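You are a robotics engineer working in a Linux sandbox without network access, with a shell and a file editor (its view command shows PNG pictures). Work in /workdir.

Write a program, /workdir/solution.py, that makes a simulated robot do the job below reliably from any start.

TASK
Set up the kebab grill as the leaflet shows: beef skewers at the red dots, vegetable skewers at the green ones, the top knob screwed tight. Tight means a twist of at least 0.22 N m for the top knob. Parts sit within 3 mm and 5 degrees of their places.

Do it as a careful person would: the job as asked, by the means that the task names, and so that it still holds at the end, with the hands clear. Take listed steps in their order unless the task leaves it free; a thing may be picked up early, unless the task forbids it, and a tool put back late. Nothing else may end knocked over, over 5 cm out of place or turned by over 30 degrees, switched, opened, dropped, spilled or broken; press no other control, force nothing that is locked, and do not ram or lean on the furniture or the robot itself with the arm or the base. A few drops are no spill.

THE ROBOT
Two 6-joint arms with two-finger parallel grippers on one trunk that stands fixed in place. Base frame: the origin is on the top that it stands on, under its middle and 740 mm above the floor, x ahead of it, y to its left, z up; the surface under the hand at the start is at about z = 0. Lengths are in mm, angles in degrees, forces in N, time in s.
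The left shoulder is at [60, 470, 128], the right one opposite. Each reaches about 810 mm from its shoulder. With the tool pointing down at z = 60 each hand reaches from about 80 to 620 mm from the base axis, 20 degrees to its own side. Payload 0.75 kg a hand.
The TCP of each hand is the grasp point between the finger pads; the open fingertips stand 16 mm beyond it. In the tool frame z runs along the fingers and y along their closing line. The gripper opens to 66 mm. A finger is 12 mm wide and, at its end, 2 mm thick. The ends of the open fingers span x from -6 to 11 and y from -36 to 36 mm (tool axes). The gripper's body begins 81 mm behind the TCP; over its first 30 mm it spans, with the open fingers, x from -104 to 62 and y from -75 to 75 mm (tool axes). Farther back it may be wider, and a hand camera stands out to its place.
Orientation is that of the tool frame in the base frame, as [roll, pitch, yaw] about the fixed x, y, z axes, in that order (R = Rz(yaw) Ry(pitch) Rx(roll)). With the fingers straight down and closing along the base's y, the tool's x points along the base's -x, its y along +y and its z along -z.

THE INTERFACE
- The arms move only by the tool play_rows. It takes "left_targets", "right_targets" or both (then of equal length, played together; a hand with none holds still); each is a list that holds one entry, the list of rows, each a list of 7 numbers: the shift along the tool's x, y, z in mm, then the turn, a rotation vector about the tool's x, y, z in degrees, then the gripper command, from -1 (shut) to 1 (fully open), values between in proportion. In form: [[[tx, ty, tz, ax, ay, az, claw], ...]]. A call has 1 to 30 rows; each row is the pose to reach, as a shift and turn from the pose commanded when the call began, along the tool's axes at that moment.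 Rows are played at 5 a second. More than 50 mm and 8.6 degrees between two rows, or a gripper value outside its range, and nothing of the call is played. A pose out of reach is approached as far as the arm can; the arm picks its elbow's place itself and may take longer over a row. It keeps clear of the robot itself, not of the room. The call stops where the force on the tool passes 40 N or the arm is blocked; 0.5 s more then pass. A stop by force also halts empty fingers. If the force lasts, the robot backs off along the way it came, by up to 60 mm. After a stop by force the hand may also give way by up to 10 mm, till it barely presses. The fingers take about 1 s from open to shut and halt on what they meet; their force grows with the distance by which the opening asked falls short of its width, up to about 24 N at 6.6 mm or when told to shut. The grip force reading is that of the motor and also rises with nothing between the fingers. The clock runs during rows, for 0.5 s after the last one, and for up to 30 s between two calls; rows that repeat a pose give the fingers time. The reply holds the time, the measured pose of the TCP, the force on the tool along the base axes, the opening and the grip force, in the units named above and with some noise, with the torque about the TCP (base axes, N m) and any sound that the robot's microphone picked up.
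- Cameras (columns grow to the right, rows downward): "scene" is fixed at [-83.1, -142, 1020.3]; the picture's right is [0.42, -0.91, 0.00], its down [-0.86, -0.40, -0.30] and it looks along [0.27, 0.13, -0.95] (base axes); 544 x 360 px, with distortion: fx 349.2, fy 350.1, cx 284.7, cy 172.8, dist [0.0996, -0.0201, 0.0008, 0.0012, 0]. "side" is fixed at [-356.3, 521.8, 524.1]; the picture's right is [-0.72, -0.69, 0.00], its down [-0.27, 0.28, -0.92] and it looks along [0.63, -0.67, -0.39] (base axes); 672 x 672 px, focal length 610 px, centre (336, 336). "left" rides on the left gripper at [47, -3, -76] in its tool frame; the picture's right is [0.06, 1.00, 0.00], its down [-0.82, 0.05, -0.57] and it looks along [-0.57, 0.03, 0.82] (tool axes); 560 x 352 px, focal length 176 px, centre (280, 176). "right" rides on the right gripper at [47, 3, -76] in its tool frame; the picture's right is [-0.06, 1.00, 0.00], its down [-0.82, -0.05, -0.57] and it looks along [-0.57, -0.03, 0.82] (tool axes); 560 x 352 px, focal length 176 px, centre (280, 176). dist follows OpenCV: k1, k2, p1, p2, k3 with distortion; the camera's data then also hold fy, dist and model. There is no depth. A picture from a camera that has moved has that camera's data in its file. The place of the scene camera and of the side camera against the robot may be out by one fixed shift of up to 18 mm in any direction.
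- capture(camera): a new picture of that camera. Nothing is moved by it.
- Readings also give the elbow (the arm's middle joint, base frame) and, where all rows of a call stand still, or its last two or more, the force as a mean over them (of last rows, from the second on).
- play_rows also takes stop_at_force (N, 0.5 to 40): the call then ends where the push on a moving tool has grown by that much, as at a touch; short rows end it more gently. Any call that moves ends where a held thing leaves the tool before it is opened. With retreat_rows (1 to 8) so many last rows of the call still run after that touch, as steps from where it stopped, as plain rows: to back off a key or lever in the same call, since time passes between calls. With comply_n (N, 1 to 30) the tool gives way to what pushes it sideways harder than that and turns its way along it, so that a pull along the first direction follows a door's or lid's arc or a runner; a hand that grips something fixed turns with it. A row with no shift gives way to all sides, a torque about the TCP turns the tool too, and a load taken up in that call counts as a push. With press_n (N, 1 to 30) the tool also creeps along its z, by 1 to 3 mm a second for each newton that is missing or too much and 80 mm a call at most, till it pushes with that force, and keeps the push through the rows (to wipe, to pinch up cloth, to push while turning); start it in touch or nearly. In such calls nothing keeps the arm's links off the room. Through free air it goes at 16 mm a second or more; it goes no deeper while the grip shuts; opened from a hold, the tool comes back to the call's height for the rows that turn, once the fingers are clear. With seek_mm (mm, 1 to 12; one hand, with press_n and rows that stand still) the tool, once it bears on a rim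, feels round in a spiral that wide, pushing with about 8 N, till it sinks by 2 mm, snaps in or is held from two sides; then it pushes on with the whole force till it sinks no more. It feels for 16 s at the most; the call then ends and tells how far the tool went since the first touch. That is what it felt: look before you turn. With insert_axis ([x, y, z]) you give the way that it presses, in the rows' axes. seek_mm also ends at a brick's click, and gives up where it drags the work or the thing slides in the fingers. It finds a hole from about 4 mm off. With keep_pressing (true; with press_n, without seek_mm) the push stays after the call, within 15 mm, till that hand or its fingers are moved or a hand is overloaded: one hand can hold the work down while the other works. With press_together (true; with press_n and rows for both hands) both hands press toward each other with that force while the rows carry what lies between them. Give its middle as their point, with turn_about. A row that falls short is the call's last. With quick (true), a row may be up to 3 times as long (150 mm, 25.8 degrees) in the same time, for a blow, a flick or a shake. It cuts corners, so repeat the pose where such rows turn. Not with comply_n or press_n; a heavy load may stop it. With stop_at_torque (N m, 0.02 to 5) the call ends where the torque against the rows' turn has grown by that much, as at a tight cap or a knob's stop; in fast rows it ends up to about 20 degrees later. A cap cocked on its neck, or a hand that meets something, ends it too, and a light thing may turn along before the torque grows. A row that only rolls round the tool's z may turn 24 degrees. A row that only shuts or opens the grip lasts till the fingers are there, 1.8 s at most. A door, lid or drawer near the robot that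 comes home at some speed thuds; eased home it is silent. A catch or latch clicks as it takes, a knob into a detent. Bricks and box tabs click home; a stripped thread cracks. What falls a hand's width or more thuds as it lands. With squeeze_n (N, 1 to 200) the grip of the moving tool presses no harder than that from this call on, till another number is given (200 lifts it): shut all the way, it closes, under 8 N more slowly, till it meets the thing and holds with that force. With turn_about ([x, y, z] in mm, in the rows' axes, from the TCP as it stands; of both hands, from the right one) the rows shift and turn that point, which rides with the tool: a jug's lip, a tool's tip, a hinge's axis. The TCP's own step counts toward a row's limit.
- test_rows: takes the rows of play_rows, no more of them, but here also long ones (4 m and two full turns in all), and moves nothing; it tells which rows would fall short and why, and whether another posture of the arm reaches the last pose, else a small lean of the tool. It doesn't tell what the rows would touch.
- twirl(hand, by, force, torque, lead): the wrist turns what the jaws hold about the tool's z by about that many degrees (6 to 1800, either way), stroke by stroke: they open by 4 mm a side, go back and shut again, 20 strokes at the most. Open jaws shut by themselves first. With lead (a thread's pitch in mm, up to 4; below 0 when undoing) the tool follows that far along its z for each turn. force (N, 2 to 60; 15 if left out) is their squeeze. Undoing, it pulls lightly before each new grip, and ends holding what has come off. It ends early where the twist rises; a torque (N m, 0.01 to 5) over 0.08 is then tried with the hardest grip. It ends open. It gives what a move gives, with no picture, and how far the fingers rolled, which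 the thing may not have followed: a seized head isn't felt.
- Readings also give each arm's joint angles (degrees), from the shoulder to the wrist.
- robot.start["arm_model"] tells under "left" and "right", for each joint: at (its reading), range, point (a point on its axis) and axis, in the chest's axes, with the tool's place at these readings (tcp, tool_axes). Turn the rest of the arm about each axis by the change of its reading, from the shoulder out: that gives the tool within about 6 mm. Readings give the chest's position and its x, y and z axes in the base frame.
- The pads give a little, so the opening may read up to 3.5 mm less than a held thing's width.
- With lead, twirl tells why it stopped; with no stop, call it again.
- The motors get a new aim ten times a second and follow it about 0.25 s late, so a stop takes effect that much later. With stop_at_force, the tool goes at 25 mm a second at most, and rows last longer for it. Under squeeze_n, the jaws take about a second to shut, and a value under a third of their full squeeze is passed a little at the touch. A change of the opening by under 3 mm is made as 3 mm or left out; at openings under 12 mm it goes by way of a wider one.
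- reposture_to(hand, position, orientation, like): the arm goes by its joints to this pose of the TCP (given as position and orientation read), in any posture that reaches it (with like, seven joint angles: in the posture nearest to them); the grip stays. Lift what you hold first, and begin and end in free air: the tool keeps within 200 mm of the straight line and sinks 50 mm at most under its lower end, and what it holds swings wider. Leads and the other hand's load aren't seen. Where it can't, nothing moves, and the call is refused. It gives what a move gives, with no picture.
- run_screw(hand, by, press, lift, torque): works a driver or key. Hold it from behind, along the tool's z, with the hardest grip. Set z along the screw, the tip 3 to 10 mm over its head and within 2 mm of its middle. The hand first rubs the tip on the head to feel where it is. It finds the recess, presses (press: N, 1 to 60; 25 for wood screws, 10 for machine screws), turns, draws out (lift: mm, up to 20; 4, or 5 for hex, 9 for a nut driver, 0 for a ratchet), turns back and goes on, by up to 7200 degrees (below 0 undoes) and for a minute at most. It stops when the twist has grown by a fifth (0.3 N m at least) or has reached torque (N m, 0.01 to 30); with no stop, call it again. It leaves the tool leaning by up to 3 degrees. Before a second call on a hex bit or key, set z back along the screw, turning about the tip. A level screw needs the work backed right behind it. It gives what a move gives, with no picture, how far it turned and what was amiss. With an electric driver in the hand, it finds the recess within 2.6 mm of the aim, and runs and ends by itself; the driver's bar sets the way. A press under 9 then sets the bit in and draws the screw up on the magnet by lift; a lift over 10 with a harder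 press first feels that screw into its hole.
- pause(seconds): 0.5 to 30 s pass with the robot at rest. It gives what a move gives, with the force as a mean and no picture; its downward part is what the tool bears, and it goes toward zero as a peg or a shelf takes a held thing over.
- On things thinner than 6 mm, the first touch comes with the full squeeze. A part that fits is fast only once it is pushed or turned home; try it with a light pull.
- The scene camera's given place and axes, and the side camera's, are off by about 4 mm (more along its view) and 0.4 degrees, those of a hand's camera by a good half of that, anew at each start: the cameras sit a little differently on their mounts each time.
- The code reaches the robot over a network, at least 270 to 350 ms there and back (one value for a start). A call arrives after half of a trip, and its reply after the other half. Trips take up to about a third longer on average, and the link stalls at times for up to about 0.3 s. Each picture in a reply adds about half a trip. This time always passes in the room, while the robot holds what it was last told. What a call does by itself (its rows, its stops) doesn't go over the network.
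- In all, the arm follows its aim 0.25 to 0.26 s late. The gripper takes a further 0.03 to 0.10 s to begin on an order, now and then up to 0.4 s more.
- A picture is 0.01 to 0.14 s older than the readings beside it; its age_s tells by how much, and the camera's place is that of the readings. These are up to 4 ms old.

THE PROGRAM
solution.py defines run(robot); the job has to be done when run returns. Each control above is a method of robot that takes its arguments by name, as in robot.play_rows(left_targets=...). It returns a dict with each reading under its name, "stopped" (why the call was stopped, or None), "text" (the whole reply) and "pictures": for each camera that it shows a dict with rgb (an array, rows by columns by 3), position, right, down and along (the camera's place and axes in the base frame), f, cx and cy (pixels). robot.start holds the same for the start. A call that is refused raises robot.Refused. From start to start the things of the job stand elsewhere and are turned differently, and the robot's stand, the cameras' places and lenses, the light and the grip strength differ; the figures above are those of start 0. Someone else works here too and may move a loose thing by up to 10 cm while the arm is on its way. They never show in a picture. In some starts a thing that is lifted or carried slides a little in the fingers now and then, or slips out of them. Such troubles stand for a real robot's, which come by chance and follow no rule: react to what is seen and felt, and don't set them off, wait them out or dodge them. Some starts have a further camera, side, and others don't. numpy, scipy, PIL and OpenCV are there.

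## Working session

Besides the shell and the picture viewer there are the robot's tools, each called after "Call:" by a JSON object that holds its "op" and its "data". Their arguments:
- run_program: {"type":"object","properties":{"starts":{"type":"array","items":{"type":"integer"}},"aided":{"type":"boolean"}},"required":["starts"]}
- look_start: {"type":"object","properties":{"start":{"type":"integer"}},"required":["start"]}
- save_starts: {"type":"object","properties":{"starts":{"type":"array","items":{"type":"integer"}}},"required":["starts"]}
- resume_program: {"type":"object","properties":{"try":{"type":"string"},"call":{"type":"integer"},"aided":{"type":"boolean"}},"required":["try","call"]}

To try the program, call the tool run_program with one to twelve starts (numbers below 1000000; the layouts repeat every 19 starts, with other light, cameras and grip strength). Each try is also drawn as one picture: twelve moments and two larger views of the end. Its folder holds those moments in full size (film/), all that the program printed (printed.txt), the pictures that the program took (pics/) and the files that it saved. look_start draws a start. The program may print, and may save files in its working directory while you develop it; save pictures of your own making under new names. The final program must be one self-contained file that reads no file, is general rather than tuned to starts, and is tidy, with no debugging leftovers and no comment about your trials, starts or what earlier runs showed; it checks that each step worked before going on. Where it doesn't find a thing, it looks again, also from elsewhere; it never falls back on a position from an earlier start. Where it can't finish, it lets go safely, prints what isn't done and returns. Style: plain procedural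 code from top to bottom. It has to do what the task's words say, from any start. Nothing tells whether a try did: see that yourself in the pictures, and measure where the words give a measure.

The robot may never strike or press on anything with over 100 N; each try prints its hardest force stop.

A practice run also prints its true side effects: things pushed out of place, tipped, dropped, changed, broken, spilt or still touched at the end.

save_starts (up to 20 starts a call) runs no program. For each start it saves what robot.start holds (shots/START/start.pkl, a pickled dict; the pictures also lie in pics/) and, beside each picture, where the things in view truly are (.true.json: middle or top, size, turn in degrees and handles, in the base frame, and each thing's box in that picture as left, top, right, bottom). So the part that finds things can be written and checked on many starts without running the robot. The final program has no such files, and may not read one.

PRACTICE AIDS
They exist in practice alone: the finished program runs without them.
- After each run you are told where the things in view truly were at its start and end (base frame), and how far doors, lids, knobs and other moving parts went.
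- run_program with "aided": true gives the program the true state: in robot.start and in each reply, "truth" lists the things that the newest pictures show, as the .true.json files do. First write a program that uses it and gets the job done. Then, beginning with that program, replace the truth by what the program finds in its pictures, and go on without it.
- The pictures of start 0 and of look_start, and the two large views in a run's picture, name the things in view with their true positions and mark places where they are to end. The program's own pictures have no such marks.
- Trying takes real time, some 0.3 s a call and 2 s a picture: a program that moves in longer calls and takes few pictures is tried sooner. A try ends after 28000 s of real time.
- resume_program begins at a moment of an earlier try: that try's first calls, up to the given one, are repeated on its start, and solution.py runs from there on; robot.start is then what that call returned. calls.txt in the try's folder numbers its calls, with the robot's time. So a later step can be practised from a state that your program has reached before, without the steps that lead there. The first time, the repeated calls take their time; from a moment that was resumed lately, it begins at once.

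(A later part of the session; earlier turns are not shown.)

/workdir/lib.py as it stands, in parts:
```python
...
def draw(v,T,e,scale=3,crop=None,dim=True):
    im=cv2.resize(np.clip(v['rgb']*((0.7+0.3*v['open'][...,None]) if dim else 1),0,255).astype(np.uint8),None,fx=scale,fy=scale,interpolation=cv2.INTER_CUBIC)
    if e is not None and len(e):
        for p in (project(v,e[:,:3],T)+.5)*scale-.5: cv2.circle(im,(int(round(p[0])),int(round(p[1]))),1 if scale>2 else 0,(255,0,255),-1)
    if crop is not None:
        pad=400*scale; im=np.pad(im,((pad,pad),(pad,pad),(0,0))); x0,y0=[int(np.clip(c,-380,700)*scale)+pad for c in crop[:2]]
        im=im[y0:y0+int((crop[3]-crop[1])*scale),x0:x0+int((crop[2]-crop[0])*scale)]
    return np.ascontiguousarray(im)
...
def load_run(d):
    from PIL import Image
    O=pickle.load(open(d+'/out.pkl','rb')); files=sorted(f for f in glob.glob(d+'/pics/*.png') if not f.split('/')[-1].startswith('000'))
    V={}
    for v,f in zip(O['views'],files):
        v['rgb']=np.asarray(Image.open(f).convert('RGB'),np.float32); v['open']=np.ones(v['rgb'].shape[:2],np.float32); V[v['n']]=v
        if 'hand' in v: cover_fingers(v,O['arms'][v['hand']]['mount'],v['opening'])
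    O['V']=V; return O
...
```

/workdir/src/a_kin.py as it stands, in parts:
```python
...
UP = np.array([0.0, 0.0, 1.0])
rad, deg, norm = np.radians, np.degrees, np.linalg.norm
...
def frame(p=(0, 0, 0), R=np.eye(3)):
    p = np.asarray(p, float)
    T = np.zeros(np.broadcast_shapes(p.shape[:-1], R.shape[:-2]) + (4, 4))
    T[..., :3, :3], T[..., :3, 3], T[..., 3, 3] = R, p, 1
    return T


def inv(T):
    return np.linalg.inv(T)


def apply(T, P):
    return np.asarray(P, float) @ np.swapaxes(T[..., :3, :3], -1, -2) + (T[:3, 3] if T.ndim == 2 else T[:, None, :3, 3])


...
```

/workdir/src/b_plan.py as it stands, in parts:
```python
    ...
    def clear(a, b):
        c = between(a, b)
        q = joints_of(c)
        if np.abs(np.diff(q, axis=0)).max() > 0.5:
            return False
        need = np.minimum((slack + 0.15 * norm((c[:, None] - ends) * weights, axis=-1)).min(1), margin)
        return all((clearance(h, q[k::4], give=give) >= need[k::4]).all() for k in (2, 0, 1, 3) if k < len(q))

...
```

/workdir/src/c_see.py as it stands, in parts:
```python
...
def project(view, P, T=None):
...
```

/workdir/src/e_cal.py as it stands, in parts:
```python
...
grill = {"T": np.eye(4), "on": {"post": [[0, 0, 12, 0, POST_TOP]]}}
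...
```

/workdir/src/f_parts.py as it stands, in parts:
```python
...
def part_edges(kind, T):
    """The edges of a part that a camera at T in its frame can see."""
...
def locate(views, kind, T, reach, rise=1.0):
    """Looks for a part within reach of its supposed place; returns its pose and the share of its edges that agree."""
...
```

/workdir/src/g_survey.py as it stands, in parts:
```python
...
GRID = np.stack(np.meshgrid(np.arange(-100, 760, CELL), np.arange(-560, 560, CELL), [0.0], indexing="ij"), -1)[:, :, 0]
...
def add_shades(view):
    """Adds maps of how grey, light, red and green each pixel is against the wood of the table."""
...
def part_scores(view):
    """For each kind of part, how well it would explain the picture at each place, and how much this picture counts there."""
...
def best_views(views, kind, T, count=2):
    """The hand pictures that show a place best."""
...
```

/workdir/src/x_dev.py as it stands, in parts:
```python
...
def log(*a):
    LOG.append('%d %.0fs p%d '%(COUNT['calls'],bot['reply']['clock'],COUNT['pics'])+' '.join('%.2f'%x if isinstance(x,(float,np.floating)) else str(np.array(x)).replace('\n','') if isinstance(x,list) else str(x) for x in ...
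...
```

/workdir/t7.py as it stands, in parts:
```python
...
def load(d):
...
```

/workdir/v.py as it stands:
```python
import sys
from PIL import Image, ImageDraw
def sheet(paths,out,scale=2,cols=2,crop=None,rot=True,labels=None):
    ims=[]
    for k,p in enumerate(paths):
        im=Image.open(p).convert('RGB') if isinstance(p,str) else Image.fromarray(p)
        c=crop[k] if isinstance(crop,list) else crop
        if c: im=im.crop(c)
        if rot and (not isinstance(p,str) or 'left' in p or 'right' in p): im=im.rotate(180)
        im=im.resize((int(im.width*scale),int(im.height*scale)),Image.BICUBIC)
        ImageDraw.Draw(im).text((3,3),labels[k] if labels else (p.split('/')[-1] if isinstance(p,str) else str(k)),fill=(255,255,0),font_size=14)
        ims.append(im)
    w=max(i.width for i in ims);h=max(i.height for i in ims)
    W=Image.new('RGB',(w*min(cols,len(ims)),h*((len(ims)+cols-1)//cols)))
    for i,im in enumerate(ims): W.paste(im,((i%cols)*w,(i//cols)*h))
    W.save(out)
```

View /workdir/view/a.png

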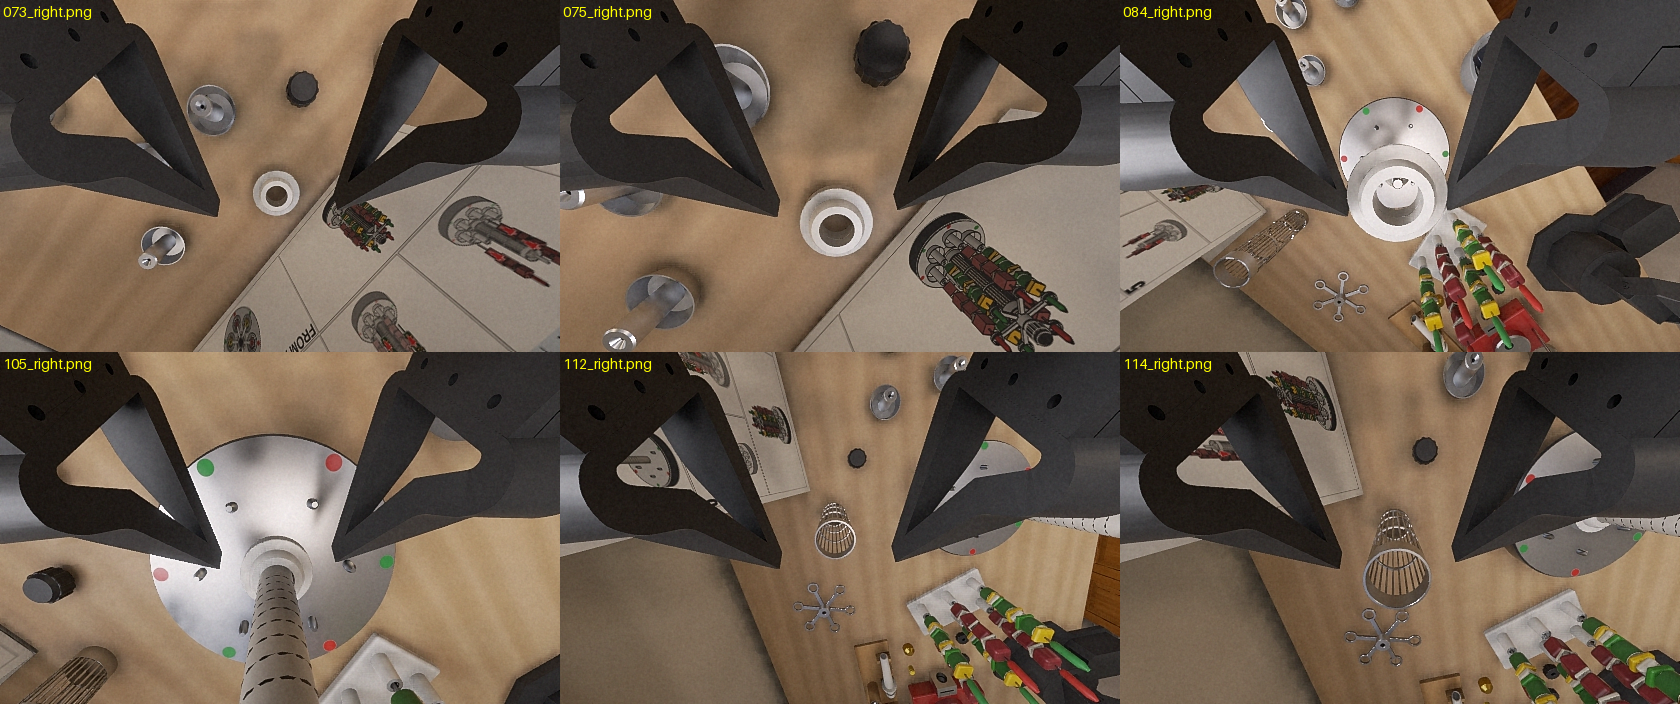

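```bash
cd /workdir && python - <<'EOF'
import glob
from v import sheet
d='/workdir/runs/009_start25/pics/'
sheet([d+x for x in ('123_right.png','145_right.png','171_left.png')],'view/a.png',scale=1.5,cols=3,crop=(100,0,460,352))
EOF
cat > t42.py <<'EOF'
exec(open('lib.py').read())
for s in (20,23,33,34,35,36):
    O=pickle.load(open('runs/009_start%d/out.pkl'%s,'rb'))
    prev={}
    for n,T in O['truth'].items():
        for t in T or []:
            if t['name'] in('top star','kebab grill base','heater guard'):
                k=(t['centre'],t['yaw'],t['tilt'])
                if prev.get(t['name'])!=k and (t['name']!='heater guard' or t['centre'][2]>100): print(s,n,t['name'],k,t['foot_top_z'])
                prev[t['name']]=k
EOF
python t42.py
```

```text
20 1 kebab grill base ([229.0, 104.0, 127.0], -93.0, 0) [0.0, 254.0]
20 1 top star ([495.0, 260.0, 8.0], 78.0, 0) [0.0, 16.0]
20 22 heater guard ([230.0, 103.0, 348.0], -79.0, 0) [266.0, 430.0]
20 23 heater guard ([229.0, 105.0, 139.0], -79.0, 0) [57.0, 221.0]
23 1 kebab grill base ([270.0, 69.0, 127.0], -168.0, 0) [0.0, 254.0]
23 1 top star ([541.0, 252.0, 8.0], -63.0, 0) [0.0, 16.0]
23 19 kebab grill base ([270.0, 70.0, 127.0], -168.0, 0) [0.0, 254.0]
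23 22 heater guard ([272.0, 68.0, 350.0], -66.0, 1) [268.0, 432.0]
23 23 heater guard ([270.0, 71.0, 139.0], -57.0, 0) [57.0, 221.0]
23 93 top star ([273.0, 70.0, 274.0], -113.0, 0) [266.0, 283.0]
23 94 top star ([270.0, 70.0, 277.0], -109.0, 4) [263.0, 292.0]
23 95 top star ([270.0, 70.0, 277.0], -108.0, 6) [259.0, 295.0]
23 96 top star ([270.0, 70.0, 230.0], -105.0, 0) [222.0, 238.0]
23 100 top star ([270.0, 70.0, 230.0], -103.0, 0) [222.0, 238.0]
33 1 kebab grill base ([279.0, 21.0, 127.0], -103.0, 0) [0.0, 254.0]
33 1 top star ([521.0, 170.0, 8.0], 106.0, 0) [0.0, 16.0]
33 21 heater guard ([279.0, 23.0, 348.0], 33.0, 0) [266.0, 430.0]
33 22 heater guard ([279.0, 20.0, 139.0], 33.0, 0) [57.0, 221.0]
33 80 top star ([280.0, 20.0, 276.0], 71.0, 0) [267.0, 284.0]
33 81 top star ([279.0, 21.0, 230.0], 77.0, 0) [222.0, 238.0]
33 88 heater guard ([278.0, 20.0, 139.0], 33.0, 0) [57.0, 221.0]
33 89 top star ([279.0, 21.0, 230.0], 78.0, 0) [222.0, 238.0]
33 91 top star ([279.0, 21.0, 230.0], 77.0, 0) [222.0, 238.0]
34 1 kebab grill base ([232.0, 80.0, 127.0], 173.0, 0) [0.0, 254.0]
34 1 top star ([487.0, 263.0, 8.0], -70.0, 0) [0.0, 16.0]
34 22 heater guard ([232.0, 80.0, 351.0], -6.0, 0) [269.0, 433.0]
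34 23 heater guard ([232.0, 81.0, 139.0], -11.0, 0) [57.0, 221.0]
34 41 heater guard ([232.0, 82.0, 139.0], -11.0, 0) [57.0, 221.0]
35 1 kebab grill base ([296.0, 19.0, 127.0], -97.0, 0) [0.0, 254.0]
35 1 top star ([519.0, 143.0, 8.0], -27.0, 0) [0.0, 16.0]
35 22 heater guard ([296.0, 21.0, 353.0], -84.0, 2) [270.0, 435.0]
35 23 heater guard ([294.0, 19.0, 139.0], -83.0, 0) [57.0, 221.0]
35 97 top star ([293.0, 17.0, 277.0], -37.0, 0) [268.0, 285.0]
35 98 top star ([295.0, 18.0, 277.0], -36.0, 3) [266.0, 288.0]
35 99 top star ([296.0, 17.0, 278.0], -36.0, 1) [268.0, 288.0]
35 100 top star ([296.0, 18.0, 230.0], -34.0, 0) [222.0, 238.0]
35 107 heater guard ([295.0, 19.0, 139.0], -83.0, 0) [57.0, 221.0]
35 108 heater guard ([295.0, 18.0, 139.0], -83.0, 0) [57.0, 221.0]
35 116 top star ([296.0, 19.0, 230.0], -36.0, 0) [222.0, 238.0]
36 1 kebab grill base ([295.0, -14.0, 127.0], -100.0, 0) [0.0, 254.0]
36 1 top star ([527.0, 205.0, 8.0], 10.0, 0) [0.0, 16.0]
36 22 heater guard ([294.0, -15.0, 350.0], -80.0, 1) [268.0, 432.0]
36 23 heater guard ([294.0, -14.0, 139.0], -78.0, 0) [57.0, 221.0]
```

View /workdir/view/a.png

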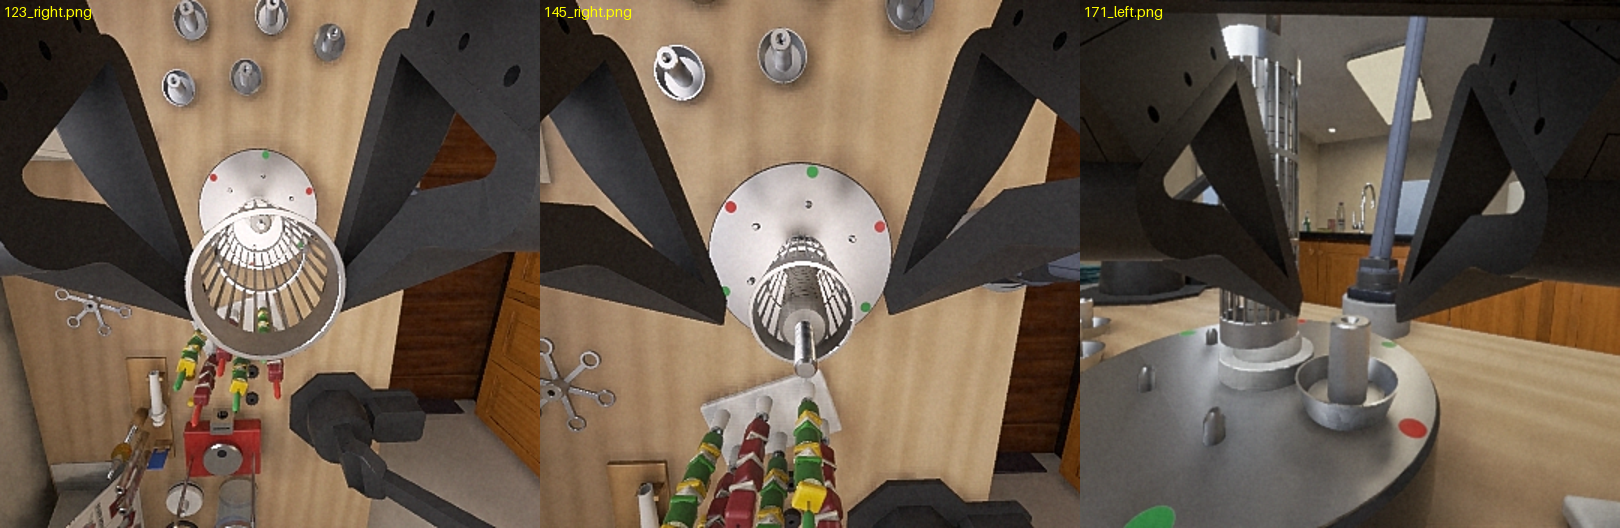

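```bash
cd /workdir && cat > t43.py <<'EOF'
exec(open('lib.py').read())
O=load_run('runs/009_start21')
for n,T in O['truth'].items():
    v=O['V'][n]
    print(n,v.get('hand'),v['T'][:3,3].round(),v.get('sight') is not None,[(t['centre'],t['yaw']) for t in T or [] if 'base' in t['name']])
    if n>14: break
O=load_run('runs/009_start36')
print([l for l in open('runs/009_start36/log.txt') if 'locate beef' in l])
S=pickle.loads(O['states'][max(O['states'])])
p=[p for p in S['parts'] if p['name']=='beef skewer 3'][0]; print(p['T'][:3,3])
v=O['V'][62]; C=inv(p['T'])@v['T']
ims=[draw(v,C,part_edges('beef skewer',C),2,None,False)]
O=load_run('runs/009_start33')
for n in (85,87,89): ims.append(draw(O['V'][n],None,None,2,None,False))
sheet(ims,'view/a.png',scale=0.7,cols=2)
EOF
python t43.py; grep -h " base " runs/009_start33/log.txt | awk '{print $5,$6}' | tr '\n' ';'
```

```text
1 None [ 299. -248. 1043.] False [([240.0, 50.0, 127.0], 177.0)]
2 left [276. 239. 359.] True [([295.0, 23.0, 127.0], 176.0)]
3 left [ 77. 152. 362.] True [([325.0, 10.0, 127.0], 177.0)]
4 left [153. -77. 378.] True [([325.0, 10.0, 127.0], 177.0)]
5 left [396. 143. 312.] True [([325.0, 10.0, 127.0], 177.0)]
6 left [151. 114. 316.] True [([325.0, 10.0, 127.0], 177.0)]
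7 left [313. 226. 365.] True [([325.0, 10.0, 127.0], 177.0)]
8 left [447.  63. 324.] True [([325.0, 10.0, 127.0], 177.0)]
9 right [ 345. -218.  328.] True [([325.0, 10.0, 127.0], 177.0)]
10 right [ 176. -150.  385.] True [([325.0, 10.0, 127.0], 177.0)]
11 right [184. -16. 351.] True [([325.0, 10.0, 127.0], 177.0)]
12 right [220. -27. 323.] True [([325.0, 10.0, 127.0], 177.0)]
13 right [ 376. -163.  295.] True [([325.0, 10.0, 127.0], 177.0)]
14 right [ 408. -105.  364.] True [([325.0, 10.0, 127.0], 177.0)]
15 right [383. -10. 375.] True [([325.0, 10.0, 127.0], 177.0)]
['261 739s p48 locate beef skewer 2 0.86 [-0.6  4.6  0.1]\n', '263 742s p49 locate beef skewer 2 0.82 [0.1 1.1 0.1]\n', '322 855s p57 locate beef skewer 1 0.78 [-1.2  0.3 -0.2]\n', '324 858s p58 locate beef skewer 1 0.89 [-1.   1.1  1.2]\n', '349 905s p62 locate beef skewer 3 0.50 [1.4 2.6 0.1]\n']
[273.21 171.7   10.84]
0.91 69;0.74 119;0.94 89;0.97 88;0.81 57;0.78 79;0.84 55;0.85 71;0.75 53;0.90 77;0.68 44;0.80 69;0.71 41;0.77 69;0.74 39;0.68 65;0.86 64;0.83 82;0.62 21;0.83 24;0.87 60;1.00 16;0.74 34;0.95 19;0.92 25;1.00 20;1.00 23;0.80 30;0.85 54;0.27 11;0.00 3;0.00 0;1.00 15;
```

View /workdir/view/a.png

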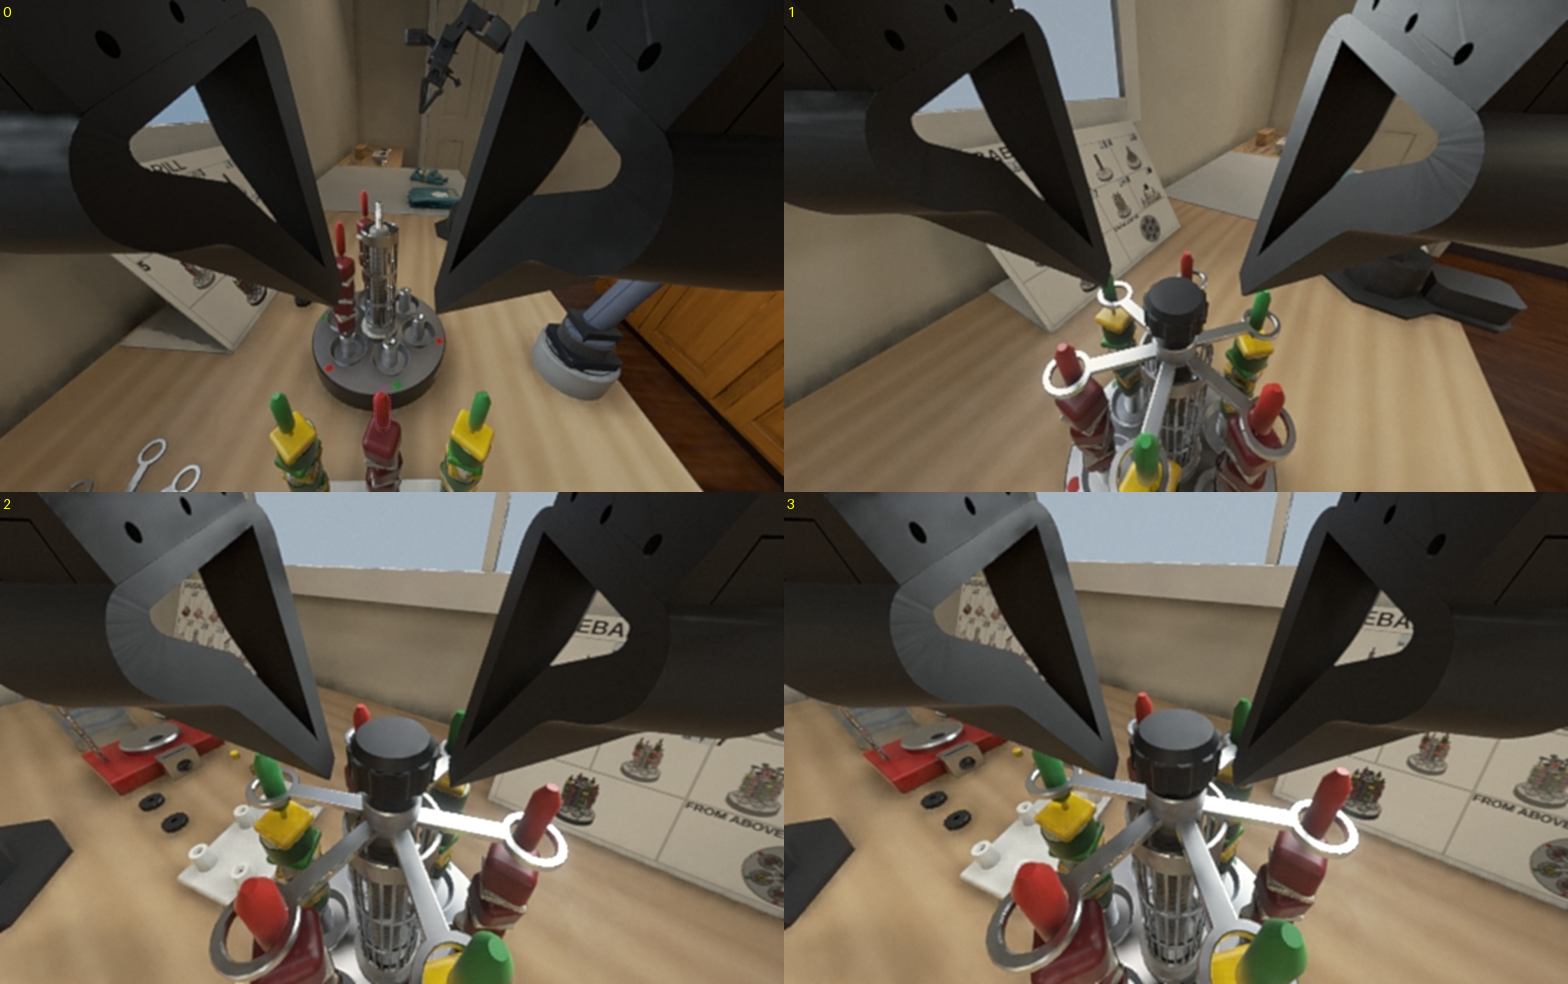

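```bash
cd /workdir && cat > t44.py <<'EOF'
exec(open('lib.py').read())
O=load_run('runs/009_start20'); S=pickle.loads(O['states'][min(O['states'])])
for d,k in ((arms,'arms'),(posts,'posts'),(slabs,'slabs'),(grill,'grill')): d.clear(); d.update(S[k])
views=[O['V'][n] for n in range(1,16)]
at=np.array([190,-270,0.]); i=np.argmin(norm(GRID-at,axis=-1))
for v in views:
    sc=part_scores(add_shades(v))['cup']; near=norm(GRID-at,axis=-1)<10
    print(v['n'],sc[0][near].max(),sc[1].ravel()[i])
T=frame(at+UP*grill['T'][2,3]); sh=best_views(views,'cup',T); print([v['n'] for v in sh], locate(sh,'cup',T,12) if sh else None)
O=load_run('runs/009_start36')
S=pickle.loads(O['states'][max(O['states'])])
p=[p for p in S['parts'] if p['name']=='beef skewer 3'][0]
for d,k in ((arms,'arms'),(posts,'posts'),(slabs,'slabs'),(grill,'grill')): d.clear(); d.update(S[k])
v=O['V'][62]; T,sh=locate([v],'beef skewer',p['T'],14); C=inv(T)@v['T']; uv=project(v,apply(T,[0,0,170]))
ims=[draw(v,C,part_edges('beef skewer',C),8,(uv[0]-40,uv[1]-40,uv[0]+40,uv[1]+40),False)]
v=O['V'][1]; ims.append(draw(load_run('runs/009_start20')['V'][1],None,None,2,None,False)[::-1,::-1].copy())
sheet(ims,'view/a.png',scale=0.9,cols=2)
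EOF
python t44.py
```

```text
1 0.9286495 0.9167431
2 0.6534571 0.07458048
3 0.67833745 0.10235369
4 2.7138785e-16 0.0
5 0.2727126 0.081561714
6 0.3049878 0.0
7 0.55565965 0.07395002
8 0.73119915 0.1664763
9 4.440892e-16 0.0
10 0.028217793 0.0
11 0.83874726 0.0
12 -0.23257264 0.0
13 0.9787853 0.5735052
14 4.440892e-16 0.0
15 0.31567213 0.0
[8, 3] (array([[   1.  ,   -0.  ,    0.  ,  191.96],
       [   0.  ,    1.  ,   -0.  , -272.06],
       [  -0.  ,    0.  ,    1.  ,   -0.31],
       [   0.  ,    0.  ,    0.  ,    1.  ]]), np.float64(0.7968253968253968))
```

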